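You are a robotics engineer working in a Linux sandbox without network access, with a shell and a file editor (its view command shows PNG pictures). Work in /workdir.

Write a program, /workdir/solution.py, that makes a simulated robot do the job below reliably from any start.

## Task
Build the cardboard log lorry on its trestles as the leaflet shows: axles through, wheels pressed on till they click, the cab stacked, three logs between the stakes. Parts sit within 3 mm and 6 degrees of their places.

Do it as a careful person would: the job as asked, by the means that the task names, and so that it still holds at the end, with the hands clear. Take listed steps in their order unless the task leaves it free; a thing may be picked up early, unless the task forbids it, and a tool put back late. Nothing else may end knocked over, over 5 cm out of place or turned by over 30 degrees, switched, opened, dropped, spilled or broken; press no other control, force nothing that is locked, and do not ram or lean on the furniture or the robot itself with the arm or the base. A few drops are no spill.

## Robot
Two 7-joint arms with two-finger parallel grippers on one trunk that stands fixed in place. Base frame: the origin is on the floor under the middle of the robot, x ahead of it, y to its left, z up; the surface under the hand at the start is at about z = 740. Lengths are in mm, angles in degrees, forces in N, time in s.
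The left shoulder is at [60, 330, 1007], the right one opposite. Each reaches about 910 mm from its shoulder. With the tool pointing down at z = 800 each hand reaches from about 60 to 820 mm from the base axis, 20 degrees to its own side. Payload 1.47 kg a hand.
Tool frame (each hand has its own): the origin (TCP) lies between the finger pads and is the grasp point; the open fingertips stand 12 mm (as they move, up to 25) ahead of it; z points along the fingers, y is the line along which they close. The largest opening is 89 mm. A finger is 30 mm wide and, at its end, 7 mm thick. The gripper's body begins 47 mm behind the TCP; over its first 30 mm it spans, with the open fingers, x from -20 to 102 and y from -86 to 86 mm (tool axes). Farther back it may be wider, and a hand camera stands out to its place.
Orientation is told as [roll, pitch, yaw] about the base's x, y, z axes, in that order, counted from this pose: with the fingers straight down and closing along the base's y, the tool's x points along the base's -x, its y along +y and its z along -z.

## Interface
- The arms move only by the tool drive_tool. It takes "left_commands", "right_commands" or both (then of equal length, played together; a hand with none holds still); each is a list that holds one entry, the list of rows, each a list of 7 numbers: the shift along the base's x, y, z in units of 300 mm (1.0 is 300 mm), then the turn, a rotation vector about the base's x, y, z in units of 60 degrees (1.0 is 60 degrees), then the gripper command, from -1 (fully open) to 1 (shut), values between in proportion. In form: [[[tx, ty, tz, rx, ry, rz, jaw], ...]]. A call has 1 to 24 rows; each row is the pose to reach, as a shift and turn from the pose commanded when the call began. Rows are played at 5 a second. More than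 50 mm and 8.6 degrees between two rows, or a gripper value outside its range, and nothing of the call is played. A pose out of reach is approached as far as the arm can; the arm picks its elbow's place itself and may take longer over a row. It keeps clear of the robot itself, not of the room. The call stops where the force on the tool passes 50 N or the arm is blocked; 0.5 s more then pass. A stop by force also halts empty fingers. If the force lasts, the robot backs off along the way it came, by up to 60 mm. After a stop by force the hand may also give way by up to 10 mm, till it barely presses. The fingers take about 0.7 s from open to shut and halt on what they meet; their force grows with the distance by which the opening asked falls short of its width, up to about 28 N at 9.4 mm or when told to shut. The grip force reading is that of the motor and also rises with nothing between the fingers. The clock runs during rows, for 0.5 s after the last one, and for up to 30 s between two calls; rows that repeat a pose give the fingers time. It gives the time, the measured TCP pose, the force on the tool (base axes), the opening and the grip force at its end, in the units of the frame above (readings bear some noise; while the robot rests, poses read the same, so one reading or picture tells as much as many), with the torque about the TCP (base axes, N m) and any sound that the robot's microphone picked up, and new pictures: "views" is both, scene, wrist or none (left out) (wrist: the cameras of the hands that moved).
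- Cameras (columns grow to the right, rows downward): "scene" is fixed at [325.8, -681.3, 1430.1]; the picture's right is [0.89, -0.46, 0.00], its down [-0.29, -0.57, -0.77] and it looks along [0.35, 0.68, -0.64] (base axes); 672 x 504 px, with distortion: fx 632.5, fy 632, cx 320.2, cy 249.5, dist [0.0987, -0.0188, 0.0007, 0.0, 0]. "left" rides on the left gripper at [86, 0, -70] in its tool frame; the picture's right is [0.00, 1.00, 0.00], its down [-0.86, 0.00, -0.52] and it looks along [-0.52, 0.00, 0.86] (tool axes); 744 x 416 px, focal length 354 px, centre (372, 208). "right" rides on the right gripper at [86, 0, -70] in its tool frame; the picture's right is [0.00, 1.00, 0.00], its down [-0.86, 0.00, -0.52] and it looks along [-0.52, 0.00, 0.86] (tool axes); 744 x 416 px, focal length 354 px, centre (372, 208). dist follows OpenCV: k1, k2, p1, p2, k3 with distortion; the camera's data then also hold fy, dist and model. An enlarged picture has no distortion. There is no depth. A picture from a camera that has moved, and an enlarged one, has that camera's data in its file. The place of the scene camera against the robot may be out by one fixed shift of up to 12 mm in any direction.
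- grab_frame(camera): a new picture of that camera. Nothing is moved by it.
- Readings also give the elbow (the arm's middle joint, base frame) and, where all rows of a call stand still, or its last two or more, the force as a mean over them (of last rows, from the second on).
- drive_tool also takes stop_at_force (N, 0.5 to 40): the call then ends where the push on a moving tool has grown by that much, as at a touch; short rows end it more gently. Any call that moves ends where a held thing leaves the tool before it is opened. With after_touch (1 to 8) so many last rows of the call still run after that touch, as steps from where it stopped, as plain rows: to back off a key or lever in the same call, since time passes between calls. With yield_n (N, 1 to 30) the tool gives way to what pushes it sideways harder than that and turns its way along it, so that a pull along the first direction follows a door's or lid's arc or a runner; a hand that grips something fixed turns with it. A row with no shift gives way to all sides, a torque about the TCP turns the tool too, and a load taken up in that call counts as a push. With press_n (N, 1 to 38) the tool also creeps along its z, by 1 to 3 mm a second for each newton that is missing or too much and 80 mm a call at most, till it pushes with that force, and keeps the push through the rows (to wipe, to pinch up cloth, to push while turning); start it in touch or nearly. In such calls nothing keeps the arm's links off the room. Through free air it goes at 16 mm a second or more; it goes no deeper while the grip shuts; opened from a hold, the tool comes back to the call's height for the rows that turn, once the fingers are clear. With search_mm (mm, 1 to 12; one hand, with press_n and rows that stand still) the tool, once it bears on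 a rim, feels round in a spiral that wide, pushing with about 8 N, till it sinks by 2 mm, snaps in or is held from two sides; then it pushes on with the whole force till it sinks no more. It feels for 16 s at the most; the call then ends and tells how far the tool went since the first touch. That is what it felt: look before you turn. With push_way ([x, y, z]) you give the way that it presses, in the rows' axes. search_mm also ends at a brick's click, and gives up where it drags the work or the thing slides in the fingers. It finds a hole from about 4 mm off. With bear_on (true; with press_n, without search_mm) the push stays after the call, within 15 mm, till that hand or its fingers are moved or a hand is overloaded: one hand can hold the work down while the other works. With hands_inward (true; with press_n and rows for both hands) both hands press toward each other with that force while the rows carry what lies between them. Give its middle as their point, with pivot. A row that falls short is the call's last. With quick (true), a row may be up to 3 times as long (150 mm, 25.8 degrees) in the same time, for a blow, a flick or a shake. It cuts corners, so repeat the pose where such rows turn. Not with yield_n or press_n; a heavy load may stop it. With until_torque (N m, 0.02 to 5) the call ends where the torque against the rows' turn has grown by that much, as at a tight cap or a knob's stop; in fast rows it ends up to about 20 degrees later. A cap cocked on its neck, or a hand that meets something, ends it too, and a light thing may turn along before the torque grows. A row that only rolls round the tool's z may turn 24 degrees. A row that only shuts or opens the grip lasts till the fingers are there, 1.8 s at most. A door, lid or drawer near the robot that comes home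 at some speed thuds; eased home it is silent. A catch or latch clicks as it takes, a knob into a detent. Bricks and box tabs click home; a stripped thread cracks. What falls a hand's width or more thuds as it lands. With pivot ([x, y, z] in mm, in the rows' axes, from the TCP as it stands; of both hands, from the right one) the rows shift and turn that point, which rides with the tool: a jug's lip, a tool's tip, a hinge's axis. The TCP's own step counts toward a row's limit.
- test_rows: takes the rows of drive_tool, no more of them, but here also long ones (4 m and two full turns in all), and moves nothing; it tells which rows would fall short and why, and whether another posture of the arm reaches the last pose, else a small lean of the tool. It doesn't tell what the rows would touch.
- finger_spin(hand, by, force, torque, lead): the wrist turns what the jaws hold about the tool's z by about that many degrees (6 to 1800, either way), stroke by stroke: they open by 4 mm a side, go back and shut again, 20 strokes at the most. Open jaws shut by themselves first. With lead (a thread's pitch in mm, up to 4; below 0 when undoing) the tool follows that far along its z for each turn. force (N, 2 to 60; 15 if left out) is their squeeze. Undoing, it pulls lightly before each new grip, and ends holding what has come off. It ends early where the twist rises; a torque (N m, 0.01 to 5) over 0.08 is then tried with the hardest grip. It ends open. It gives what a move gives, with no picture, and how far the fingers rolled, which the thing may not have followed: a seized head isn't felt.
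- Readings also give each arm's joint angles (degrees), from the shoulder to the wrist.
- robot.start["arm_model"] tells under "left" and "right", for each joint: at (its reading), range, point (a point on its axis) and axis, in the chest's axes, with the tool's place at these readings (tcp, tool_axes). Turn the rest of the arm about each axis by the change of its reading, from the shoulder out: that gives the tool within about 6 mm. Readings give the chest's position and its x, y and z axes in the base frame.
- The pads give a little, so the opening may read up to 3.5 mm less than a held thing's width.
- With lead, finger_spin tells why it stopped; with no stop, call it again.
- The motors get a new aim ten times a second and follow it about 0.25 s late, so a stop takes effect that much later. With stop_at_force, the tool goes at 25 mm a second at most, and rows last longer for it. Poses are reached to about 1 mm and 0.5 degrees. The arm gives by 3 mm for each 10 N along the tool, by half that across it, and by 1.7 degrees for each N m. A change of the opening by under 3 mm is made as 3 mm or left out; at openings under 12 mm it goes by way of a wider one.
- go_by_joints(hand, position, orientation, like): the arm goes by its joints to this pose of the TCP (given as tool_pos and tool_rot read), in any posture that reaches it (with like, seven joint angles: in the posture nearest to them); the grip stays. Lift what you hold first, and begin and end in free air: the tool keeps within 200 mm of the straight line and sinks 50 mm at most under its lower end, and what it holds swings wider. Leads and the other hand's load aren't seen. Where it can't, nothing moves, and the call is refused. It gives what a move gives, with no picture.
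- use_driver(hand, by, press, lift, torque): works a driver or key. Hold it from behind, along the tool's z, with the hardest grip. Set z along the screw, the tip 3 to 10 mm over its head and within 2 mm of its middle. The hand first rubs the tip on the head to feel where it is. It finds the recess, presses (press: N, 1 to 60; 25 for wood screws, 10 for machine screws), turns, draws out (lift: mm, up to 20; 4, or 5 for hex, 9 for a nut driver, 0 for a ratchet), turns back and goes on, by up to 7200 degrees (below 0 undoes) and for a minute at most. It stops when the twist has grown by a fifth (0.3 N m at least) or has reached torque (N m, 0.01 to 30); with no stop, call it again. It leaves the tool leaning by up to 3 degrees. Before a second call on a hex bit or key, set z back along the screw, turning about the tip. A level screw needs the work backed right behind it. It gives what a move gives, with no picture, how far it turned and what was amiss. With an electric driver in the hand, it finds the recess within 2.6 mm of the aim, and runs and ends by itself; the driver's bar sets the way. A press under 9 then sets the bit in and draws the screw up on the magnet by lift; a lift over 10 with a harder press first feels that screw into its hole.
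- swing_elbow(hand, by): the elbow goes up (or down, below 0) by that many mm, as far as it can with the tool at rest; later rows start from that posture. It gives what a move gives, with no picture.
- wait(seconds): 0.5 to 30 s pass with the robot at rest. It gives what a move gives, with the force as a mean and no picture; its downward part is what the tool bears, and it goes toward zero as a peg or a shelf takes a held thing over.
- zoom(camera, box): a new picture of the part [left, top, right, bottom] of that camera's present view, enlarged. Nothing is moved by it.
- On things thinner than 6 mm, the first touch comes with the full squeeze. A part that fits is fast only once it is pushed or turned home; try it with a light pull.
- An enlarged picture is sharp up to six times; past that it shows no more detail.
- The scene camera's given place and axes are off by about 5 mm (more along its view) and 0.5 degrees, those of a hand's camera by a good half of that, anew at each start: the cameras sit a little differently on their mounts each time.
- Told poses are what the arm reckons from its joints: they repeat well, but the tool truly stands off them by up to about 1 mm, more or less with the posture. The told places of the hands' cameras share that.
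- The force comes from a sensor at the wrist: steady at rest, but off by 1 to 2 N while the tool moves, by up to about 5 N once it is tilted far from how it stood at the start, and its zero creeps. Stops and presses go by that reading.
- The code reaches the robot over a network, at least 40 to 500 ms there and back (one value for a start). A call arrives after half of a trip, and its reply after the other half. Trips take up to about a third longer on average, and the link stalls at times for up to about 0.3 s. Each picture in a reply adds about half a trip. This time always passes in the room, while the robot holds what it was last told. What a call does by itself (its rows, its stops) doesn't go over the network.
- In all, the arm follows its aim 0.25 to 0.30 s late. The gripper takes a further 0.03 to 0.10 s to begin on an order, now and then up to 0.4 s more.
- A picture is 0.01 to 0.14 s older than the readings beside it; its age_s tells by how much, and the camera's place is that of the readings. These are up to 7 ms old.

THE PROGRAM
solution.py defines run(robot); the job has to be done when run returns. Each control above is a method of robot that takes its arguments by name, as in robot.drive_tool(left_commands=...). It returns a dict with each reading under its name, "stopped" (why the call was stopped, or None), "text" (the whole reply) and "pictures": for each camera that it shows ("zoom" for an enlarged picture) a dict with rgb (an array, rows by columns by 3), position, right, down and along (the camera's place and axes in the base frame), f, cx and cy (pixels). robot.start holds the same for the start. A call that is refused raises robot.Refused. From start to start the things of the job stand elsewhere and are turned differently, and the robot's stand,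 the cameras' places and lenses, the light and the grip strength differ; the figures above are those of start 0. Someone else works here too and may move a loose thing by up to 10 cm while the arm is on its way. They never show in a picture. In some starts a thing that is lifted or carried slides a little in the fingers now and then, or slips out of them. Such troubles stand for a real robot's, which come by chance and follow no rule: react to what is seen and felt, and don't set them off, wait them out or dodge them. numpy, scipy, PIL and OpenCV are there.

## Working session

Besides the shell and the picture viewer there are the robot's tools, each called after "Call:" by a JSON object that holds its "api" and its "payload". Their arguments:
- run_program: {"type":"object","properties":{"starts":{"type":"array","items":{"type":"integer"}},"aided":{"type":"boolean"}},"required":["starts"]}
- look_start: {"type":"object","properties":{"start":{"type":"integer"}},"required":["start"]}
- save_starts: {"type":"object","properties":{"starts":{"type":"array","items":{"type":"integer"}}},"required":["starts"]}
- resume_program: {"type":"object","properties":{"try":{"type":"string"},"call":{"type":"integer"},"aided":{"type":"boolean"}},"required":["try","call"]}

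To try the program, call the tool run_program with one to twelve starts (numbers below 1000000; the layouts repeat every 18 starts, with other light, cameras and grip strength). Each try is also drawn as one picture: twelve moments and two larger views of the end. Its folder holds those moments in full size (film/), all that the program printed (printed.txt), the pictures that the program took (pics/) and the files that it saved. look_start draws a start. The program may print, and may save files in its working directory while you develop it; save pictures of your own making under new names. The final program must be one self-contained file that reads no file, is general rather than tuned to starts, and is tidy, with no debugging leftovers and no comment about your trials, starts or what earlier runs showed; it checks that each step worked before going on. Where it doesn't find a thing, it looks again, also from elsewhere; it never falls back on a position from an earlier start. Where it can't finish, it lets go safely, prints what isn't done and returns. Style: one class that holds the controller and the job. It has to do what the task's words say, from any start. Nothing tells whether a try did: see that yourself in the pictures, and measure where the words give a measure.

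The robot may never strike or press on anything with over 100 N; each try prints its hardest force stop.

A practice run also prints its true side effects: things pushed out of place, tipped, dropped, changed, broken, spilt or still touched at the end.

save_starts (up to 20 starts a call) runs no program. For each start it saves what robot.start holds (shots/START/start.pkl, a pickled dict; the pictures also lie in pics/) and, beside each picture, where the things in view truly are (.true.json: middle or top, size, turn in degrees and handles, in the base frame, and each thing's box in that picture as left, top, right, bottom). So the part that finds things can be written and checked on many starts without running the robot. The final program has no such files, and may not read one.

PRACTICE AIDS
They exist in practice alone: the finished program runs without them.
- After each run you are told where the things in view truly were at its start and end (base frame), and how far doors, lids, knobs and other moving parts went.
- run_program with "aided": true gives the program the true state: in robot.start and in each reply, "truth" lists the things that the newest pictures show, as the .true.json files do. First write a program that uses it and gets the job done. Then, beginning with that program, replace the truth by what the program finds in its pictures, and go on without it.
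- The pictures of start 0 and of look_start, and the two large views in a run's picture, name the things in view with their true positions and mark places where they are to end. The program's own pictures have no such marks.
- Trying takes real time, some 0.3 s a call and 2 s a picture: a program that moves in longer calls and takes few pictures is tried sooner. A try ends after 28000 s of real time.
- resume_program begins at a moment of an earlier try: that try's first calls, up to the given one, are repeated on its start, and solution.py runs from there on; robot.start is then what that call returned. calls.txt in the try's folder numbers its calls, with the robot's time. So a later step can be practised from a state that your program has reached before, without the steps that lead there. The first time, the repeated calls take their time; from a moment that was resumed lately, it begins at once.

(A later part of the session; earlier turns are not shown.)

```bash
cd /workdir; cat > dump.py <<'E'
import json,glob,sys
for s in range(18):
    seen={}
    for c in ('scene','left','right'):
        for t in json.load(open(f'shots/{s}/pics/000_{c}.true.json'))['things']:
            seen[(t['name'],tuple(t['centre']))]=t
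    print('---',s)
    for k in sorted(seen):
        t=seen[k]; print('  ',t['name'],t['centre'],t['size'],t['yaw'],t['tilt'],t['foot_top_z'],{a:b for a,b in t.items() if a not in('name','centre','size','yaw','tilt','foot_top_z','box')} or '')
E
python3 dump.py; python3 - <<'E'
import pickle
d=pickle.load(open('/workdir/shots/0/start.pkl','rb'))
for k,v in d.items():
    if k!='pictures': print(k,v)
    else: print({c:{a:(b if a!='rgb' else b.shape) for a,b in p.items()} for c,p in v.items()})
E
```

```text
--- 0
   bonnet [706.0, -105.0, 759.0] [56.0, 68.0, 22.0] 8.0 0 [748.0, 770.0] 
   cab roof [519.0, -275.0, 760.0] [56.0, 44.0, 9.0] -90.0 0 [756.0, 765.0] 
   log [517.0, 165.0, 761.0] [20.0, 20.0, 110.0] -90.0 90 [751.0, 771.0] 
   log [517.0, 230.0, 761.0] [20.0, 20.0, 110.0] -90.0 90 [751.0, 771.0] 
   log [517.0, 295.0, 761.0] [20.0, 20.0, 110.0] -90.0 90 [751.0, 771.0] 
   lorry chassis [614.0, -5.0, 803.0] [60.0, 200.0, 81.0] -90.0 0 [762.0, 844.0] 
   stake [493.0, -174.0, 773.0] [6.0, 6.0, 50.0] -90.0 0 [748.0, 798.0] 
   stake [493.0, -130.0, 773.0] [6.0, 6.0, 50.0] -90.0 0 [748.0, 798.0] 
   stake [537.0, -174.0, 773.0] [6.0, 6.0, 50.0] -90.0 0 [748.0, 798.0] 
   stake [537.0, -130.0, 773.0] [6.0, 6.0, 50.0] -90.0 0 [748.0, 798.0] 
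   wheel [609.0, -164.0, 770.0] [43.0, 43.0, 18.0] 160.0 90 [748.0, 791.0] 
   wheel [684.0, -164.0, 770.0] [43.0, 43.0, 18.0] 160.0 90 [748.0, 791.0] 
   wheel axle [609.0, 197.0, 770.0] [43.0, 43.0, 96.0] -94.0 90 [748.0, 791.0] 
   wheel axle [684.0, 197.0, 770.0] [43.0, 43.0, 96.0] -94.0 90 [748.0, 791.0] 
   window block [656.0, -265.0, 758.0] [52.0, 40.0, 20.0] 147.0 0 [748.0, 768.0] 
--- 1
   bonnet [625.0, -147.0, 759.0] [56.0, 68.0, 22.0] 154.0 0 [748.0, 770.0] 
   cab roof [419.0, -325.0, 760.0] [56.0, 44.0, 9.0] -90.0 0 [756.0, 765.0] 
   log [417.0, 115.0, 761.0] [20.0, 20.0, 110.0] -90.0 90 [751.0, 771.0] 
   log [417.0, 180.0, 761.0] [20.0, 20.0, 110.0] -90.0 90 [751.0, 771.0] 
   log [417.0, 245.0, 761.0] [20.0, 20.0, 110.0] -90.0 90 [751.0, 771.0] 
   lorry board [489.0, -55.0, 763.0] [700.0, 300.0, 46.0] -90.0 0 [740.0, 786.0] 
   lorry chassis [514.0, -55.0, 803.0] [60.0, 200.0, 81.0] -90.0 0 [762.0, 844.0] 
   stake [393.0, -224.0, 773.0] [6.0, 6.0, 50.0] -90.0 0 [748.0, 798.0] 
   stake [393.0, -180.0, 773.0] [6.0, 6.0, 50.0] -90.0 0 [748.0, 798.0] 
   stake [437.0, -224.0, 773.0] [6.0, 6.0, 50.0] -90.0 0 [748.0, 798.0] 
   stake [437.0, -180.0, 773.0] [6.0, 6.0, 50.0] -90.0 0 [748.0, 798.0] 
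   wheel [509.0, -214.0, 770.0] [43.0, 43.0, 18.0] 164.0 90 [748.0, 791.0] 
   wheel [584.0, -214.0, 770.0] [43.0, 43.0, 18.0] 164.0 90 [748.0, 791.0] 
   wheel axle [509.0, 147.0, 770.0] [43.0, 43.0, 96.0] -94.0 90 [748.0, 791.0] 
   wheel axle [584.0, 147.0, 770.0] [43.0, 43.0, 96.0] -94.0 90 [748.0, 791.0] 
   window block [575.0, -321.0, 758.0] [52.0, 40.0, 20.0] 89.0 0 [748.0, 768.0] 
--- 2
   bonnet [591.0, -90.0, 759.0] [56.0, 68.0, 22.0] -68.0 0 [748.0, 770.0] 
   cab roof [469.0, -275.0, 760.0] [56.0, 44.0, 9.0] -90.0 0 [756.0, 765.0] 
   log [467.0, 165.0, 761.0] [20.0, 20.0, 110.0] -90.0 90 [751.0, 771.0] 
   log [467.0, 230.0, 761.0] [20.0, 20.0, 110.0] -90.0 90 [751.0, 771.0] 
   log [467.0, 295.0, 761.0] [20.0, 20.0, 110.0] -90.0 90 [751.0, 771.0] 
   lorry board [539.0, -5.0, 763.0] [700.0, 300.0, 46.0] -90.0 0 [740.0, 786.0] 
   lorry chassis [564.0, -5.0, 803.0] [60.0, 200.0, 81.0] -90.0 0 [762.0, 844.0] 
   stake [443.0, -174.0, 773.0] [6.0, 6.0, 50.0] -90.0 0 [748.0, 798.0] 
   stake [443.0, -130.0, 773.0] [6.0, 6.0, 50.0] -90.0 0 [748.0, 798.0] 
   stake [487.0, -174.0, 773.0] [6.0, 6.0, 50.0] -90.0 0 [748.0, 798.0] 
   stake [487.0, -130.0, 773.0] [6.0, 6.0, 50.0] -90.0 0 [748.0, 798.0] 
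   wheel [559.0, -164.0, 770.0] [43.0, 43.0, 18.0] 44.0 90 [748.0, 791.0] 
   wheel [634.0, -164.0, 770.0] [43.0, 43.0, 18.0] 44.0 90 [748.0, 791.0] 
   wheel axle [559.0, 197.0, 770.0] [43.0, 43.0, 96.0] -90.0 90 [748.0, 791.0] 
   wheel axle [634.0, 197.0, 770.0] [43.0, 43.0, 96.0] -90.0 90 [748.0, 791.0] 
   window block [383.0, -213.0, 756.0] [52.0, 40.0, 20.0] -94.0 19 [740.0, 773.0] 
--- 3
   bonnet [552.0, -144.0, 759.0] [56.0, 68.0, 22.0] 59.0 0 [748.0, 770.0] 
   cab roof [419.0, -325.0, 760.0] [56.0, 44.0, 9.0] -90.0 0 [756.0, 765.0] 
   log [417.0, 115.0, 761.0] [20.0, 20.0, 110.0] -90.0 90 [751.0, 771.0] 
   log [417.0, 180.0, 761.0] [20.0, 20.0, 110.0] -90.0 90 [751.0, 771.0] 
   log [417.0, 245.0, 761.0] [20.0, 20.0, 110.0] -90.0 90 [751.0, 771.0] 
   lorry board [489.0, -55.0, 763.0] [700.0, 300.0, 46.0] -90.0 0 [740.0, 786.0] 
   lorry chassis [514.0, -55.0, 803.0] [60.0, 200.0, 81.0] -90.0 0 [762.0, 844.0] 
   stake [393.0, -224.0, 773.0] [6.0, 6.0, 50.0] -90.0 0 [748.0, 798.0] 
   stake [393.0, -180.0, 773.0] [6.0, 6.0, 50.0] -90.0 0 [748.0, 798.0] 
   stake [437.0, -224.0, 773.0] [6.0, 6.0, 50.0] -90.0 0 [748.0, 798.0] 
   stake [437.0, -180.0, 773.0] [6.0, 6.0, 50.0] -90.0 0 [748.0, 798.0] 
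   wheel [509.0, -214.0, 770.0] [43.0, 43.0, 18.0] 158.0 90 [748.0, 791.0] 
   wheel [584.0, -214.0, 770.0] [43.0, 43.0, 18.0] 158.0 90 [748.0, 791.0] 
   wheel axle [509.0, 147.0, 770.0] [43.0, 43.0, 96.0] -93.0 90 [748.0, 791.0] 
   wheel axle [584.0, 147.0, 770.0] [43.0, 43.0, 96.0] -93.0 90 [748.0, 791.0] 
   window block [610.0, -270.0, 758.0] [52.0, 40.0, 20.0] 113.0 0 [748.0, 768.0] 
--- 4
   bonnet [738.0, -233.0, 759.0] [56.0, 68.0, 22.0] 109.0 0 [748.0, 770.0] 
   cab roof [519.0, -275.0, 760.0] [56.0, 44.0, 9.0] -90.0 0 [756.0, 765.0] 
   log [517.0, 165.0, 761.0] [20.0, 20.0, 110.0] -90.0 90 [751.0, 771.0] 
   log [517.0, 230.0, 761.0] [20.0, 20.0, 110.0] -90.0 90 [751.0, 771.0] 
   log [517.0, 295.0, 761.0] [20.0, 20.0, 110.0] -90.0 90 [751.0, 771.0] 
   lorry board [589.0, -5.0, 763.0] [700.0, 300.0, 46.0] -90.0 0 [740.0, 786.0] 
   lorry chassis [614.0, -5.0, 803.0] [60.0, 200.0, 81.0] -90.0 0 [762.0, 844.0] 
   stake [493.0, -174.0, 773.0] [6.0, 6.0, 50.0] -90.0 0 [748.0, 798.0] 
   stake [493.0, -130.0, 773.0] [6.0, 6.0, 50.0] -90.0 0 [748.0, 798.0] 
   stake [537.0, -174.0, 773.0] [6.0, 6.0, 50.0] -90.0 0 [748.0, 798.0] 
   stake [537.0, -130.0, 773.0] [6.0, 6.0, 50.0] -90.0 0 [748.0, 798.0] 
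   wheel [609.0, -164.0, 770.0] [43.0, 43.0, 18.0] 150.0 90 [748.0, 791.0] 
   wheel [684.0, -164.0, 770.0] [43.0, 43.0, 18.0] 150.0 90 [748.0, 791.0] 
   wheel axle [609.0, 197.0, 770.0] [43.0, 43.0, 96.0] -94.0 90 [748.0, 791.0] 
   wheel axle [684.0, 197.0, 770.0] [43.0, 43.0, 96.0] -94.0 90 [748.0, 791.0] 
   window block [589.0, -275.0, 758.0] [52.0, 40.0, 20.0] -90.0 0 [748.0, 768.0] 
--- 5
   bonnet [757.0, -247.0, 759.0] [56.0, 68.0, 22.0] -132.0 0 [748.0, 770.0] 
   cab roof [569.0, -275.0, 760.0] [56.0, 44.0, 9.0] -90.0 0 [756.0, 765.0] 
   log [567.0, 165.0, 761.0] [20.0, 20.0, 110.0] -90.0 90 [751.0, 771.0] 
   log [567.0, 230.0, 761.0] [20.0, 20.0, 110.0] -90.0 90 [751.0, 771.0] 
   log [567.0, 295.0, 761.0] [20.0, 20.0, 110.0] -90.0 90 [751.0, 771.0] 
   lorry board [639.0, -5.0, 763.0] [700.0, 300.0, 46.0] -90.0 0 [740.0, 786.0] 
   lorry chassis [664.0, -5.0, 803.0] [60.0, 200.0, 81.0] -90.0 0 [762.0, 844.0] 
   stake [543.0, -174.0, 773.0] [6.0, 6.0, 50.0] -90.0 0 [748.0, 798.0] 
   stake [543.0, -130.0, 773.0] [6.0, 6.0, 50.0] -90.0 0 [748.0, 798.0] 
   stake [587.0, -174.0, 773.0] [6.0, 6.0, 50.0] -90.0 0 [748.0, 798.0] 
   stake [587.0, -130.0, 773.0] [6.0, 6.0, 50.0] -90.0 0 [748.0, 798.0] 
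   wheel [659.0, -164.0, 770.0] [43.0, 43.0, 18.0] 105.0 90 [748.0, 791.0] 
   wheel [734.0, -164.0, 770.0] [43.0, 43.0, 18.0] 105.0 90 [748.0, 791.0] 
   wheel axle [659.0, 197.0, 770.0] [43.0, 43.0, 96.0] -92.0 90 [748.0, 791.0] 
   wheel axle [734.0, 197.0, 770.0] [43.0, 43.0, 96.0] -92.0 90 [748.0, 791.0] 
   window block [500.0, -246.0, 758.0] [52.0, 40.0, 20.0] 41.0 0 [748.0, 768.0] 
--- 6
   bonnet [695.0, -232.0, 758.0] [56.0, 68.0, 22.0] -83.0 11 [740.0, 776.0] 
   cab roof [469.0, -275.0, 760.0] [56.0, 44.0, 9.0] -90.0 0 [756.0, 765.0] 
   log [467.0, 165.0, 761.0] [20.0, 20.0, 110.0] -90.0 90 [751.0, 771.0] 
   log [467.0, 230.0, 761.0] [20.0, 20.0, 110.0] -90.0 90 [751.0, 771.0] 
   log [467.0, 295.0, 761.0] [20.0, 20.0, 110.0] -90.0 90 [751.0, 771.0] 
   lorry board [539.0, -5.0, 763.0] [700.0, 300.0, 46.0] -90.0 0 [740.0, 786.0] 
   lorry chassis [564.0, -5.0, 803.0] [60.0, 200.0, 81.0] -90.0 0 [762.0, 844.0] 
   stake [443.0, -174.0, 773.0] [6.0, 6.0, 50.0] -90.0 0 [748.0, 798.0] 
   stake [443.0, -130.0, 773.0] [6.0, 6.0, 50.0] -90.0 0 [748.0, 798.0] 
   stake [487.0, -174.0, 773.0] [6.0, 6.0, 50.0] -90.0 0 [748.0, 798.0] 
   stake [487.0, -130.0, 773.0] [6.0, 6.0, 50.0] -90.0 0 [748.0, 798.0] 
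   wheel [559.0, -164.0, 770.0] [43.0, 43.0, 18.0] 155.0 90 [748.0, 791.0] 
   wheel [634.0, -164.0, 770.0] [43.0, 43.0, 18.0] 155.0 90 [748.0, 791.0] 
   wheel axle [559.0, 197.0, 770.0] [43.0, 43.0, 96.0] -93.0 90 [748.0, 791.0] 
   wheel axle [634.0, 197.0, 770.0] [43.0, 43.0, 96.0] -93.0 90 [748.0, 791.0] 
   window block [593.0, -236.0, 758.0] [52.0, 40.0, 20.0] -39.0 0 [748.0, 768.0] 
--- 7
   bonnet [596.0, -179.0, 759.0] [56.0, 68.0, 22.0] 159.0 0 [748.0, 770.0] 
   cab roof [469.0, -225.0, 760.0] [56.0, 44.0, 9.0] -90.0 0 [756.0, 765.0] 
   log [467.0, 215.0, 761.0] [20.0, 20.0, 110.0] -90.0 90 [751.0, 771.0] 
   log [467.0, 280.0, 761.0] [20.0, 20.0, 110.0] -90.0 90 [751.0, 771.0] 
   log [467.0, 345.0, 761.0] [20.0, 20.0, 110.0] -90.0 90 [751.0, 771.0] 
   lorry board [539.0, 45.0, 763.0] [700.0, 300.0, 46.0] -90.0 0 [740.0, 786.0] 
   lorry chassis [564.0, 45.0, 803.0] [60.0, 200.0, 81.0] -90.0 0 [762.0, 844.0] 
   stake [443.0, -124.0, 773.0] [6.0, 6.0, 50.0] -90.0 0 [748.0, 798.0] 
   stake [443.0, -80.0, 773.0] [6.0, 6.0, 50.0] -90.0 0 [748.0, 798.0] 
   stake [487.0, -124.0, 773.0] [6.0, 6.0, 50.0] -90.0 0 [748.0, 798.0] 
   stake [487.0, -80.0, 773.0] [6.0, 6.0, 50.0] -90.0 0 [748.0, 798.0] 
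   wheel [559.0, -114.0, 770.0] [43.0, 43.0, 18.0] 145.0 90 [748.0, 791.0] 
   wheel [634.0, -114.0, 770.0] [43.0, 43.0, 18.0] 145.0 90 [748.0, 791.0] 
   wheel axle [559.0, 247.0, 770.0] [43.0, 43.0, 96.0] -93.0 90 [748.0, 791.0] 
   wheel axle [634.0, 247.0, 770.0] [43.0, 43.0, 96.0] -93.0 90 [748.0, 791.0] 
   window block [639.0, -62.0, 758.0] [52.0, 40.0, 20.0] -169.0 0 [748.0, 768.0] 
--- 8
   bonnet [647.0, -54.0, 759.0] [56.0, 68.0, 22.0] -71.0 0 [748.0, 770.0] 
   cab roof [469.0, -225.0, 760.0] [56.0, 44.0, 9.0] -90.0 0 [756.0, 765.0] 
   log [467.0, 215.0, 761.0] [20.0, 20.0, 110.0] -90.0 90 [751.0, 771.0] 
   log [467.0, 280.0, 761.0] [20.0, 20.0, 110.0] -90.0 90 [751.0, 771.0] 
   log [467.0, 345.0, 761.0] [20.0, 20.0, 110.0] -90.0 90 [751.0, 771.0] 
   lorry board [539.0, 45.0, 763.0] [700.0, 300.0, 46.0] -90.0 0 [740.0, 786.0] 
   lorry chassis [564.0, 45.0, 803.0] [60.0, 200.0, 81.0] -90.0 0 [762.0, 844.0] 
   stake [443.0, -124.0, 773.0] [6.0, 6.0, 50.0] -90.0 0 [748.0, 798.0] 
   stake [443.0, -80.0, 773.0] [6.0, 6.0, 50.0] -90.0 0 [748.0, 798.0] 
   stake [487.0, -124.0, 773.0] [6.0, 6.0, 50.0] -90.0 0 [748.0, 798.0] 
   stake [487.0, -80.0, 773.0] [6.0, 6.0, 50.0] -90.0 0 [748.0, 798.0] 
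   wheel [559.0, -114.0, 770.0] [43.0, 43.0, 18.0] 97.0 90 [748.0, 791.0] 
   wheel [634.0, -114.0, 770.0] [43.0, 43.0, 18.0] 97.0 90 [748.0, 791.0] 
   wheel axle [559.0, 247.0, 770.0] [43.0, 43.0, 96.0] -91.0 90 [748.0, 791.0] 
   wheel axle [634.0, 247.0, 770.0] [43.0, 43.0, 96.0] -91.0 90 [748.0, 791.0] 
   window block [397.0, -229.0, 758.0] [52.0, 40.0, 20.0] 82.0 0 [748.0, 768.0] 
--- 9
   bonnet [680.0, -94.0, 759.0] [56.0, 68.0, 22.0] 154.0 0 [748.0, 770.0] 
   cab roof [519.0, -275.0, 760.0] [56.0, 44.0, 9.0] -90.0 0 [756.0, 765.0] 
   log [517.0, 165.0, 761.0] [20.0, 20.0, 110.0] -90.0 90 [751.0, 771.0] 
   log [517.0, 230.0, 761.0] [20.0, 20.0, 110.0] -90.0 90 [751.0, 771.0] 
   log [517.0, 295.0, 761.0] [20.0, 20.0, 110.0] -90.0 90 [751.0, 771.0] 
   lorry board [589.0, -5.0, 763.0] [700.0, 300.0, 46.0] -90.0 0 [740.0, 786.0] 
   lorry chassis [614.0, -5.0, 803.0] [60.0, 200.0, 81.0] -90.0 0 [762.0, 844.0] 
   stake [493.0, -174.0, 773.0] [6.0, 6.0, 50.0] -90.0 0 [748.0, 798.0] 
   stake [493.0, -130.0, 773.0] [6.0, 6.0, 50.0] -90.0 0 [748.0, 798.0] 
   stake [537.0, -174.0, 773.0] [6.0, 6.0, 50.0] -90.0 0 [748.0, 798.0] 
   stake [537.0, -130.0, 773.0] [6.0, 6.0, 50.0] -90.0 0 [748.0, 798.0] 
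   wheel [609.0, -164.0, 770.0] [43.0, 43.0, 18.0] 78.0 90 [748.0, 791.0] 
   wheel [684.0, -164.0, 770.0] [43.0, 43.0, 18.0] 78.0 90 [748.0, 791.0] 
   wheel axle [609.0, 197.0, 770.0] [43.0, 43.0, 96.0] -91.0 90 [748.0, 791.0] 
   wheel axle [684.0, 197.0, 770.0] [43.0, 43.0, 96.0] -91.0 90 [748.0, 791.0] 
   window block [460.0, -33.0, 758.0] [52.0, 40.0, 20.0] 83.0 0 [748.0, 768.0] 
--- 10
   bonnet [664.0, -180.0, 759.0] [56.0, 68.0, 22.0] -144.0 0 [748.0, 770.0] 
   cab roof [519.0, -225.0, 760.0] [56.0, 44.0, 9.0] -90.0 0 [756.0, 765.0] 
   log [517.0, 215.0, 761.0] [20.0, 20.0, 110.0] -90.0 90 [751.0, 771.0] 
   log [517.0, 280.0, 761.0] [20.0, 20.0, 110.0] -90.0 90 [751.0, 771.0] 
   log [517.0, 345.0, 761.0] [20.0, 20.0, 110.0] -90.0 90 [751.0, 771.0] 
   lorry board [589.0, 45.0, 763.0] [700.0, 300.0, 46.0] -90.0 0 [740.0, 786.0] 
   lorry chassis [614.0, 45.0, 803.0] [60.0, 200.0, 81.0] -90.0 0 [762.0, 844.0] 
   stake [493.0, -124.0, 773.0] [6.0, 6.0, 50.0] -90.0 0 [748.0, 798.0] 
   stake [493.0, -80.0, 773.0] [6.0, 6.0, 50.0] -90.0 0 [748.0, 798.0] 
   stake [537.0, -124.0, 773.0] [6.0, 6.0, 50.0] -90.0 0 [748.0, 798.0] 
   stake [537.0, -80.0, 773.0] [6.0, 6.0, 50.0] -90.0 0 [748.0, 798.0] 
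   wheel [609.0, -114.0, 770.0] [43.0, 43.0, 18.0] 122.0 90 [748.0, 791.0] 
   wheel [684.0, -114.0, 770.0] [43.0, 43.0, 18.0] 122.0 90 [748.0, 791.0] 
   wheel axle [609.0, 247.0, 770.0] [43.0, 43.0, 96.0] -92.0 90 [748.0, 791.0] 
   wheel axle [684.0, 247.0, 770.0] [43.0, 43.0, 96.0] -92.0 90 [748.0, 791.0] 
   window block [583.0, -183.0, 758.0] [52.0, 40.0, 20.0] -99.0 0 [748.0, 768.0] 
--- 11
   bonnet [638.0, -238.0, 759.0] [56.0, 68.0, 22.0] -52.0 0 [748.0, 770.0] 
   cab roof [469.0, -275.0, 760.0] [56.0, 44.0, 9.0] -90.0 0 [756.0, 765.0] 
   log [467.0, 165.0, 761.0] [20.0, 20.0, 110.0] -90.0 90 [751.0, 771.0] 
   log [467.0, 230.0, 761.0] [20.0, 20.0, 110.0] -90.0 90 [751.0, 771.0] 
   log [467.0, 295.0, 761.0] [20.0, 20.0, 110.0] -90.0 90 [751.0, 771.0] 
   lorry board [539.0, -5.0, 763.0] [700.0, 300.0, 46.0] -90.0 0 [740.0, 786.0] 
   lorry chassis [564.0, -5.0, 803.0] [60.0, 200.0, 81.0] -90.0 0 [762.0, 844.0] 
   stake [443.0, -174.0, 773.0] [6.0, 6.0, 50.0] -90.0 0 [748.0, 798.0] 
   stake [443.0, -130.0, 773.0] [6.0, 6.0, 50.0] -90.0 0 [748.0, 798.0] 
   stake [487.0, -174.0, 773.0] [6.0, 6.0, 50.0] -90.0 0 [748.0, 798.0] 
   stake [487.0, -130.0, 773.0] [6.0, 6.0, 50.0] -90.0 0 [748.0, 798.0] 
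   wheel [559.0, -164.0, 770.0] [43.0, 43.0, 18.0] 134.0 90 [748.0, 791.0] 
   wheel [634.0, -164.0, 770.0] [43.0, 43.0, 18.0] 134.0 90 [748.0, 791.0] 
   wheel axle [559.0, 197.0, 770.0] [43.0, 43.0, 96.0] -93.0 90 [748.0, 791.0] 
   wheel axle [634.0, 197.0, 770.0] [43.0, 43.0, 96.0] -93.0 90 [748.0, 791.0] 
   window block [539.0, -275.0, 758.0] [52.0, 40.0, 20.0] -90.0 0 [748.0, 768.0] 
--- 12
   bonnet [745.0, -212.0, 759.0] [56.0, 68.0, 22.0] 69.0 0 [748.0, 770.0] 
   cab roof [569.0, -225.0, 760.0] [56.0, 44.0, 9.0] -90.0 0 [756.0, 765.0] 
   log [567.0, 215.0, 761.0] [20.0, 20.0, 110.0] -90.0 90 [751.0, 771.0] 
   log [567.0, 280.0, 761.0] [20.0, 20.0, 110.0] -90.0 90 [751.0, 771.0] 
   log [567.0, 345.0, 761.0] [20.0, 20.0, 110.0] -90.0 90 [751.0, 771.0] 
   lorry board [639.0, 45.0, 763.0] [700.0, 300.0, 46.0] -90.0 0 [740.0, 786.0] 
   lorry chassis [664.0, 45.0, 803.0] [60.0, 200.0, 81.0] -90.0 0 [762.0, 844.0] 
   stake [543.0, -124.0, 773.0] [6.0, 6.0, 50.0] -90.0 0 [748.0, 798.0] 
   stake [543.0, -80.0, 773.0] [6.0, 6.0, 50.0] -90.0 0 [748.0, 798.0] 
   stake [587.0, -124.0, 773.0] [6.0, 6.0, 50.0] -90.0 0 [748.0, 798.0] 
   stake [587.0, -80.0, 773.0] [6.0, 6.0, 50.0] -90.0 0 [748.0, 798.0] 
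   wheel [659.0, -114.0, 770.0] [43.0, 43.0, 18.0] 138.0 90 [748.0, 791.0] 
   wheel [734.0, -114.0, 770.0] [43.0, 43.0, 18.0] 138.0 90 [748.0, 791.0] 
   wheel axle [659.0, 247.0, 770.0] [43.0, 43.0, 96.0] -93.0 90 [748.0, 791.0] 
   wheel axle [734.0, 247.0, 770.0] [43.0, 43.0, 96.0] -93.0 90 [748.0, 791.0] 
   window block [640.0, -169.0, 758.0] [52.0, 40.0, 20.0] -44.0 0 [748.0, 768.0] 
--- 13
   bonnet [720.0, -243.0, 759.0] [56.0, 68.0, 22.0] -106.0 0 [748.0, 770.0] 
   cab roof [519.0, -275.0, 760.0] [56.0, 44.0, 9.0] -90.0 0 [756.0, 765.0] 
   log [517.0, 165.0, 761.0] [20.0, 20.0, 110.0] -90.0 90 [751.0, 771.0] 
   log [517.0, 230.0, 761.0] [20.0, 20.0, 110.0] -90.0 90 [751.0, 771.0] 
   log [517.0, 295.0, 761.0] [20.0, 20.0, 110.0] -90.0 90 [751.0, 771.0] 
   lorry board [589.0, -5.0, 763.0] [700.0, 300.0, 46.0] -90.0 0 [740.0, 786.0] 
   lorry chassis [614.0, -5.0, 803.0] [60.0, 200.0, 81.0] -90.0 0 [762.0, 844.0] 
   stake [493.0, -174.0, 773.0] [6.0, 6.0, 50.0] -90.0 0 [748.0, 798.0] 
   stake [493.0, -130.0, 773.0] [6.0, 6.0, 50.0] -90.0 0 [748.0, 798.0] 
   stake [537.0, -174.0, 773.0] [6.0, 6.0, 50.0] -90.0 0 [748.0, 798.0] 
   stake [537.0, -130.0, 773.0] [6.0, 6.0, 50.0] -90.0 0 [748.0, 798.0] 
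   wheel [609.0, -164.0, 770.0] [43.0, 43.0, 18.0] 161.0 90 [748.0, 791.0] 
   wheel [684.0, -164.0, 770.0] [43.0, 43.0, 18.0] 161.0 90 [748.0, 791.0] 
   wheel axle [609.0, 197.0, 770.0] [43.0, 43.0, 96.0] -95.0 90 [748.0, 791.0] 
   wheel axle [684.0, 197.0, 770.0] [43.0, 43.0, 96.0] -95.0 90 [748.0, 791.0] 
   window block [709.0, -103.0, 758.0] [52.0, 40.0, 20.0] -68.0 0 [748.0, 768.0] 
--- 14
   bonnet [776.0, -224.0, 759.0] [56.0, 68.0, 22.0] 99.0 0 [748.0, 770.0] 
   cab roof [569.0, -225.0, 760.0] [56.0, 44.0, 9.0] -90.0 0 [756.0, 765.0] 
   log [567.0, 215.0, 761.0] [20.0, 20.0, 110.0] -90.0 90 [751.0, 771.0] 
   log [567.0, 280.0, 761.0] [20.0, 20.0, 110.0] -90.0 90 [751.0, 771.0] 
   log [567.0, 345.0, 761.0] [20.0, 20.0, 110.0] -90.0 90 [751.0, 771.0] 
   lorry board [639.0, 45.0, 763.0] [700.0, 300.0, 46.0] -90.0 0 [740.0, 786.0] 
   lorry chassis [664.0, 45.0, 803.0] [60.0, 200.0, 81.0] -90.0 0 [762.0, 844.0] 
   stake [543.0, -124.0, 773.0] [6.0, 6.0, 50.0] -90.0 0 [748.0, 798.0] 
   stake [543.0, -80.0, 773.0] [6.0, 6.0, 50.0] -90.0 0 [748.0, 798.0] 
   stake [587.0, -124.0, 773.0] [6.0, 6.0, 50.0] -90.0 0 [748.0, 798.0] 
   stake [587.0, -80.0, 773.0] [6.0, 6.0, 50.0] -90.0 0 [748.0, 798.0] 
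   wheel [659.0, -114.0, 770.0] [43.0, 43.0, 18.0] 124.0 90 [748.0, 791.0] 
   wheel [734.0, -114.0, 770.0] [43.0, 43.0, 18.0] 124.0 90 [748.0, 791.0] 
   wheel axle [659.0, 247.0, 770.0] [43.0, 43.0, 96.0] -92.0 90 [748.0, 791.0] 
   wheel axle [734.0, 247.0, 770.0] [43.0, 43.0, 96.0] -92.0 90 [748.0, 791.0] 
   window block [535.0, -297.0, 758.0] [52.0, 40.0, 20.0] -114.0 0 [748.0, 768.0] 
--- 15
   bonnet [707.0, -223.0, 759.0] [56.0, 68.0, 22.0] 142.0 0 [748.0, 770.0] 
   cab roof [569.0, -225.0, 760.0] [56.0, 44.0, 9.0] -90.0 0 [756.0, 765.0] 
   log [567.0, 215.0, 761.0] [20.0, 20.0, 110.0] -90.0 90 [751.0, 771.0] 
   log [567.0, 280.0, 761.0] [20.0, 20.0, 110.0] -90.0 90 [751.0, 771.0] 
   log [567.0, 345.0, 761.0] [20.0, 20.0, 110.0] -90.0 90 [751.0, 771.0] 
   lorry board [639.0, 45.0, 763.0] [700.0, 300.0, 46.0] -90.0 0 [740.0, 786.0] 
   lorry chassis [664.0, 45.0, 803.0] [60.0, 200.0, 81.0] -90.0 0 [762.0, 844.0] 
   stake [543.0, -124.0, 773.0] [6.0, 6.0, 50.0] -90.0 0 [748.0, 798.0] 
   stake [543.0, -80.0, 773.0] [6.0, 6.0, 50.0] -90.0 0 [748.0, 798.0] 
   stake [587.0, -124.0, 773.0] [6.0, 6.0, 50.0] -90.0 0 [748.0, 798.0] 
   stake [587.0, -80.0, 773.0] [6.0, 6.0, 50.0] -90.0 0 [748.0, 798.0] 
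   wheel [659.0, -114.0, 770.0] [43.0, 43.0, 18.0] 71.0 90 [748.0, 791.0] 
   wheel [734.0, -114.0, 770.0] [43.0, 43.0, 18.0] 71.0 90 [748.0, 791.0] 
   wheel axle [659.0, 247.0, 770.0] [43.0, 43.0, 96.0] -90.0 90 [748.0, 791.0] 
   wheel axle [734.0, 247.0, 770.0] [43.0, 43.0, 96.0] -90.0 90 [748.0, 791.0] 
   window block [482.0, -27.0, 756.0] [52.0, 40.0, 20.0] -14.0 13 [740.0, 773.0] 
--- 16
   bonnet [696.0, -367.0, 758.0] [56.0, 68.0, 22.0] 124.0 9 [740.0, 776.0] 
   cab roof [469.0, -375.0, 760.0] [56.0, 44.0, 9.0] -90.0 0 [756.0, 765.0] 
   log [467.0, 65.0, 761.0] [20.0, 20.0, 110.0] -90.0 90 [751.0, 771.0] 
   log [467.0, 130.0, 761.0] [20.0, 20.0, 110.0] -90.0 90 [751.0, 771.0] 
   log [467.0, 195.0, 761.0] [20.0, 20.0, 110.0] -90.0 90 [751.0, 771.0] 
   lorry board [539.0, -105.0, 763.0] [700.0, 300.0, 46.0] -90.0 0 [740.0, 786.0] 
   lorry chassis [564.0, -105.0, 803.0] [60.0, 200.0, 81.0] -90.0 0 [762.0, 844.0] 
   stake [443.0, -274.0, 773.0] [6.0, 6.0, 50.0] -90.0 0 [748.0, 798.0] 
   stake [443.0, -230.0, 773.0] [6.0, 6.0, 50.0] -90.0 0 [748.0, 798.0] 
   stake [487.0, -274.0, 773.0] [6.0, 6.0, 50.0] -90.0 0 [748.0, 798.0] 
   stake [487.0, -230.0, 773.0] [6.0, 6.0, 50.0] -90.0 0 [748.0, 798.0] 
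   wheel [559.0, -264.0, 770.0] [43.0, 43.0, 18.0] 110.0 90 [748.0, 791.0] 
   wheel [634.0, -264.0, 770.0] [43.0, 43.0, 18.0] 110.0 90 [748.0, 791.0] 
   wheel axle [559.0, 97.0, 770.0] [43.0, 43.0, 96.0] -91.0 90 [748.0, 791.0] 
   wheel axle [634.0, 97.0, 770.0] [43.0, 43.0, 96.0] -91.0 90 [748.0, 791.0] 
   window block [397.0, -356.0, 758.0] [52.0, 40.0, 20.0] 6.0 0 [748.0, 768.0] 
--- 17
   bonnet [650.0, -276.0, 759.0] [56.0, 68.0, 22.0] -5.0 0 [748.0, 770.0] 
   cab roof [519.0, -325.0, 760.0] [56.0, 44.0, 9.0] -90.0 0 [756.0, 765.0] 
   log [517.0, 115.0, 761.0] [20.0, 20.0, 110.0] -90.0 90 [751.0, 771.0] 
   log [517.0, 180.0, 761.0] [20.0, 20.0, 110.0] -90.0 90 [751.0, 771.0] 
   log [517.0, 245.0, 761.0] [20.0, 20.0, 110.0] -90.0 90 [751.0, 771.0] 
   lorry board [589.0, -55.0, 763.0] [700.0, 300.0, 46.0] -90.0 0 [740.0, 786.0] 
   lorry chassis [614.0, -55.0, 803.0] [60.0, 200.0, 81.0] -90.0 0 [762.0, 844.0] 
   stake [493.0, -224.0, 773.0] [6.0, 6.0, 50.0] -90.0 0 [748.0, 798.0] 
   stake [493.0, -180.0, 773.0] [6.0, 6.0, 50.0] -90.0 0 [748.0, 798.0] 
   stake [537.0, -224.0, 773.0] [6.0, 6.0, 50.0] -90.0 0 [748.0, 798.0] 
   stake [537.0, -180.0, 773.0] [6.0, 6.0, 50.0] -90.0 0 [748.0, 798.0] 
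   wheel [609.0, -214.0, 770.0] [43.0, 43.0, 18.0] 61.0 90 [748.0, 791.0] 
   wheel [684.0, -214.0, 770.0] [43.0, 43.0, 18.0] 61.0 90 [748.0, 791.0] 
   wheel axle [609.0, 147.0, 770.0] [43.0, 43.0, 96.0] -90.0 90 [748.0, 791.0] 
   wheel axle [684.0, 147.0, 770.0] [43.0, 43.0, 96.0] -90.0 90 [748.0, 791.0] 
   window block [452.0, -365.0, 758.0] [52.0, 40.0, 20.0] -179.0 0 [748.0, 768.0] 
stopped None
text t: 0.0
left_tool_pos: [362.8, 147.3, 1114.0]
left_tool_rot: [0.0, 0.0, 0.0]
left_contact_force: [0.0, 0.0, 0.0]
left_ft_torque: [0.0, 0.0, 0.0]
left_grip_width: 88.9
left_grasp_force: 0.0
left_joint angles: [60.8, -25.7, -22.2, 115.3, -9.4, 88.7, -139.1]
left_elbow: [37.2, 412.1, 1292.1]
right_tool_pos: [431.5, -243.4, 1104.8]
right_tool_rot: [0.0, 0.0, 0.1]
right_contact_force: [0.0, 0.0, 0.0]
right_ft_torque: [0.0, 0.0, 0.0]
right_grip_width: 88.9
right_grasp_force: 0.1
right_joint angles: [92.0, -41.2, -52.5, 110.8, -31.7, 96.2, -136.3]
right_elbow: [107.8, -496.9, 1249.0]
chest position: [-0.0, -0.1, 1007.0]
chest axes: [[1.0, 0.0004, 0.0], [-0.0004, 1.0, 0.0], [0.0, 0.0, 1.0]]
t 0.0
left_tool_pos [362.8, 147.3, 1114.0]
left_tool_rot [0.0, 0.0, 0.0]
left_contact_force [0.0, 0.0, 0.0]
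left_ft_torque [0.0, 0.0, 0.0]
left_grip_width 88.9
left_grasp_force 0.0
left_joint angles [60.8, -25.7, -22.2, 115.3, -9.4, 88.7, -139.1]
left_elbow [37.2, 412.1, 1292.1]
right_tool_pos [431.5, -243.4, 1104.8]
right_tool_rot [0.0, 0.0, 0.1]
right_contact_force [0.0, 0.0, 0.0]
right_ft_torque [0.0, 0.0, 0.0]
right_grip_width 88.9
right_grasp_force 0.1
right_joint angles [92.0, -41.2, -52.5, 110.8, -31.7, 96.2, -136.3]
right_elbow [107.8, -496.9, 1249.0]
chest position [-0.0, -0.1, 1007.0]
chest axes [[1.0, 0.0004, 0.0], [-0.0004, 1.0, 0.0], [0.0, 0.0, 1.0]]
{'scene': {'position': array([ 325.8, -681.3, 1430.1]), 'right': array([ 0.8902, -0.4555,  0.    ]), 'down': array([-0.2911, -0.5688, -0.7692]), 'along': array([ 0.3504,  0.6848, -0.639 ]), 'f': 632.5, 'cx': 320.2, 'cy': 249.5, 'fy': 632.0, 'dist': array([ 0.0987, -0.0188,  0.0007,  0.    ,  0.    ]), 'model': 'radial', 'age_s': 0.028, 'rgb': (504, 672, 3)}, 'right': {'position': array([ 345.9, -243.8, 1174.6]), 'right': array([-2.e-03,  1.e+00,  5.e-04]), 'down': array([0.8563, 0.0014, 0.5166]), 'along': array([ 0.5166,  0.0014, -0.8563]), 'f': 353.8, 'cx': 372.0, 'cy': 208.0, 'age_s': 0.029, 'rgb': (416, 744, 3)}, 'left': {'position': array([ 277.3,  147. , 1183.9]), 'right': array([-6.e-04,  1.e+00,  5.e-04]), 'down': array([8.566e-01, 3.000e-04, 5.160e-01]), 'along': array([ 5.160e-01,  7.000e-04, -8.566e-01]), 'f': 353.8, 'cx': 372.0, 'cy': 208.0, 'age_s': 0.022, 'rgb': (416, 744, 3)}}
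arm_model {'left': {'at': [60.78, -25.69, -22.15, 115.33, -9.42, 88.72, -139.14], 'range': [[-175.0, 175.0], [-116.0, 118.0], [-175.0, 175.0], [-3.0, 181.0], [-175.0, 175.0], [-95.0, 178.0], [-175.0, 175.0]], 'point': [[60.0, 330.0, 0.0], [60.0, 330.0, 0.0], [-2.0, 440.8, 264.0], [36.7, 412.3, 285.1], [305.3, 196.8, 353.8], [305.3, 196.8, 353.8], [362.8, 147.1, 256.8]], 'axis': [[0.0, 0.0, -1.0], [0.8728, 0.4881, 0.0], [0.2116, -0.3783, -0.9012], [0.6425, 0.7487, -0.1635], [-0.7562, 0.6539, 0.0227], [0.6541, 0.7564, 0.0001], [0.0001, -0.0003, 1.0]], 'slides': [False, False, False, False, False, False, False], 'tcp': [362.8, 147.1, 107.0], 'tool_axes': [[-1.0, -0.0001, 0.0001], [-0.0001, 1.0, 0.0003], [-0.0001, 0.0003, -1.0]]}, 'right': {'at': [92.02, -41.21, -52.46, 110.76, -31.71, 96.22, -136.29], 'range': [[-175.0, 175.0], [-116.0, 118.0], [-175.0, 175.0], [-3.0, 181.0], [-175.0, 175.0], [-95.0, 178.0], [-175.0, 175.0]], 'point': [[60.0, -330.0, 0.0], [60.0, -330.0, 0.0], [66.8, -522.9, 220.4], [107.6, -497.4, 241.5], [376.4, -296.2, 344.3], [376.4, -296.2, 344.3], [431.3, -243.6, 247.3]], 'axis': [[0.0, 0.0, 1.0], [-0.9994, -0.0352, 0.0], [0.0232, -0.6584, 0.7523], [-0.6299, 0.5747, 0.5224], [0.7177, 0.6879, 0.1087], [-0.692, 0.7219, -0.0001], [0.0003, 0.0001, -1.0]], 'slides': [False, False, False, False, False, False, False], 'tcp': [431.3, -243.5, 97.5], 'tool_axes': [[-1.0, -0.0012, -0.0003], [-0.0012, 1.0, 0.0001], [0.0003, 0.0001, -1.0]]}}
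```

```bash
cd /workdir; python3 - <<'E'
from PIL import Image
for k,r in enumerate([range(0,9),range(9,18)]):
    W=Image.new('RGB',(672*3,504*3))
    for i,s in enumerate(r):
        W.paste(Image.open(f'shots/{s}/pics/000_scene.png'),(672*(i%3),504*(i//3)))
    W.save(f'/tmp/m{k}.png')
E
```

```text
(no output)
```

View /tmp/m0.png

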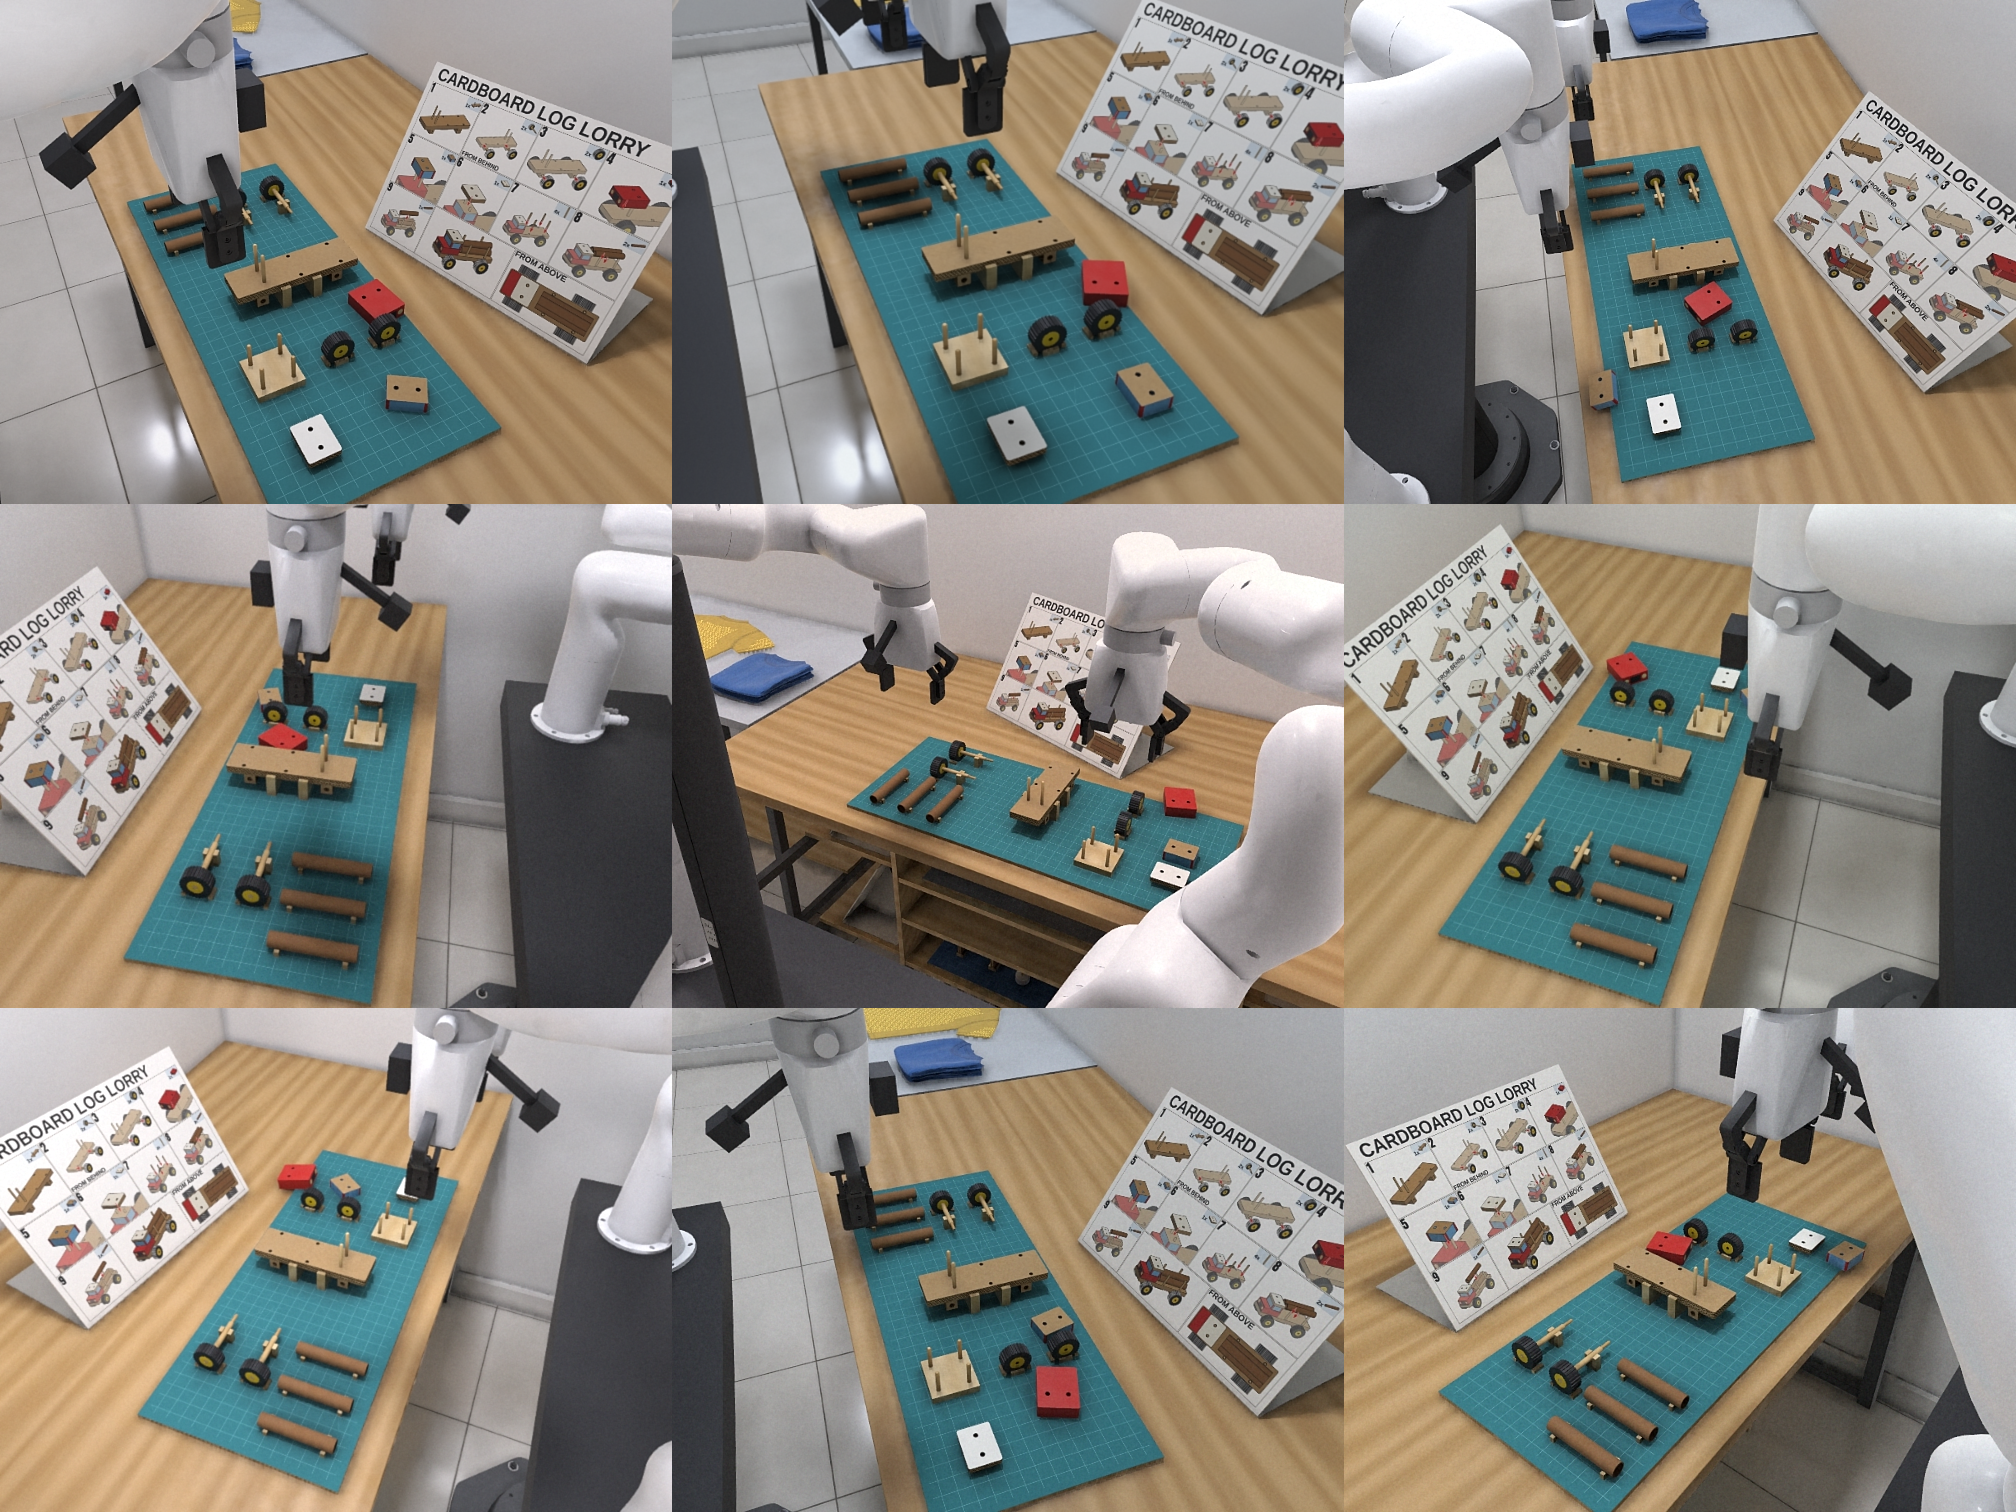

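```bash
cd /workdir; cat > solution.py <<'E'
import numpy as np
from PIL import Image
def run(robot):
    def z(name,cam,box):
        r=robot.zoom(camera=cam,box=box)
        p=r['pictures']['zoom']
        print(name,p['rgb'].shape,{k:v for k,v in p.items() if k!='rgb'})
        Image.fromarray(p['rgb']).save(name+'.png')
    z('leaf_all','scene',[360,55,672,370])
    z('leaf_a','scene',[400,80,560,200])
    z('leaf_b','scene',[520,120,672,240])
    z('leaf_c','scene',[370,140,530,280])
    z('leaf_d','scene',[490,200,650,350])
    z('chassis','scene',[215,220,375,330])
    z('axles','scene',[200,165,310,235])
    z('wheels','scene',[310,270,420,375])
    z('stakes','scene',[225,325,325,410])
    z('roof','scene',[275,365,440,480])
    print(robot.start.keys())
    print([a for a in dir(robot) if not a.startswith('_')])
E
```

```text
(no output)
```

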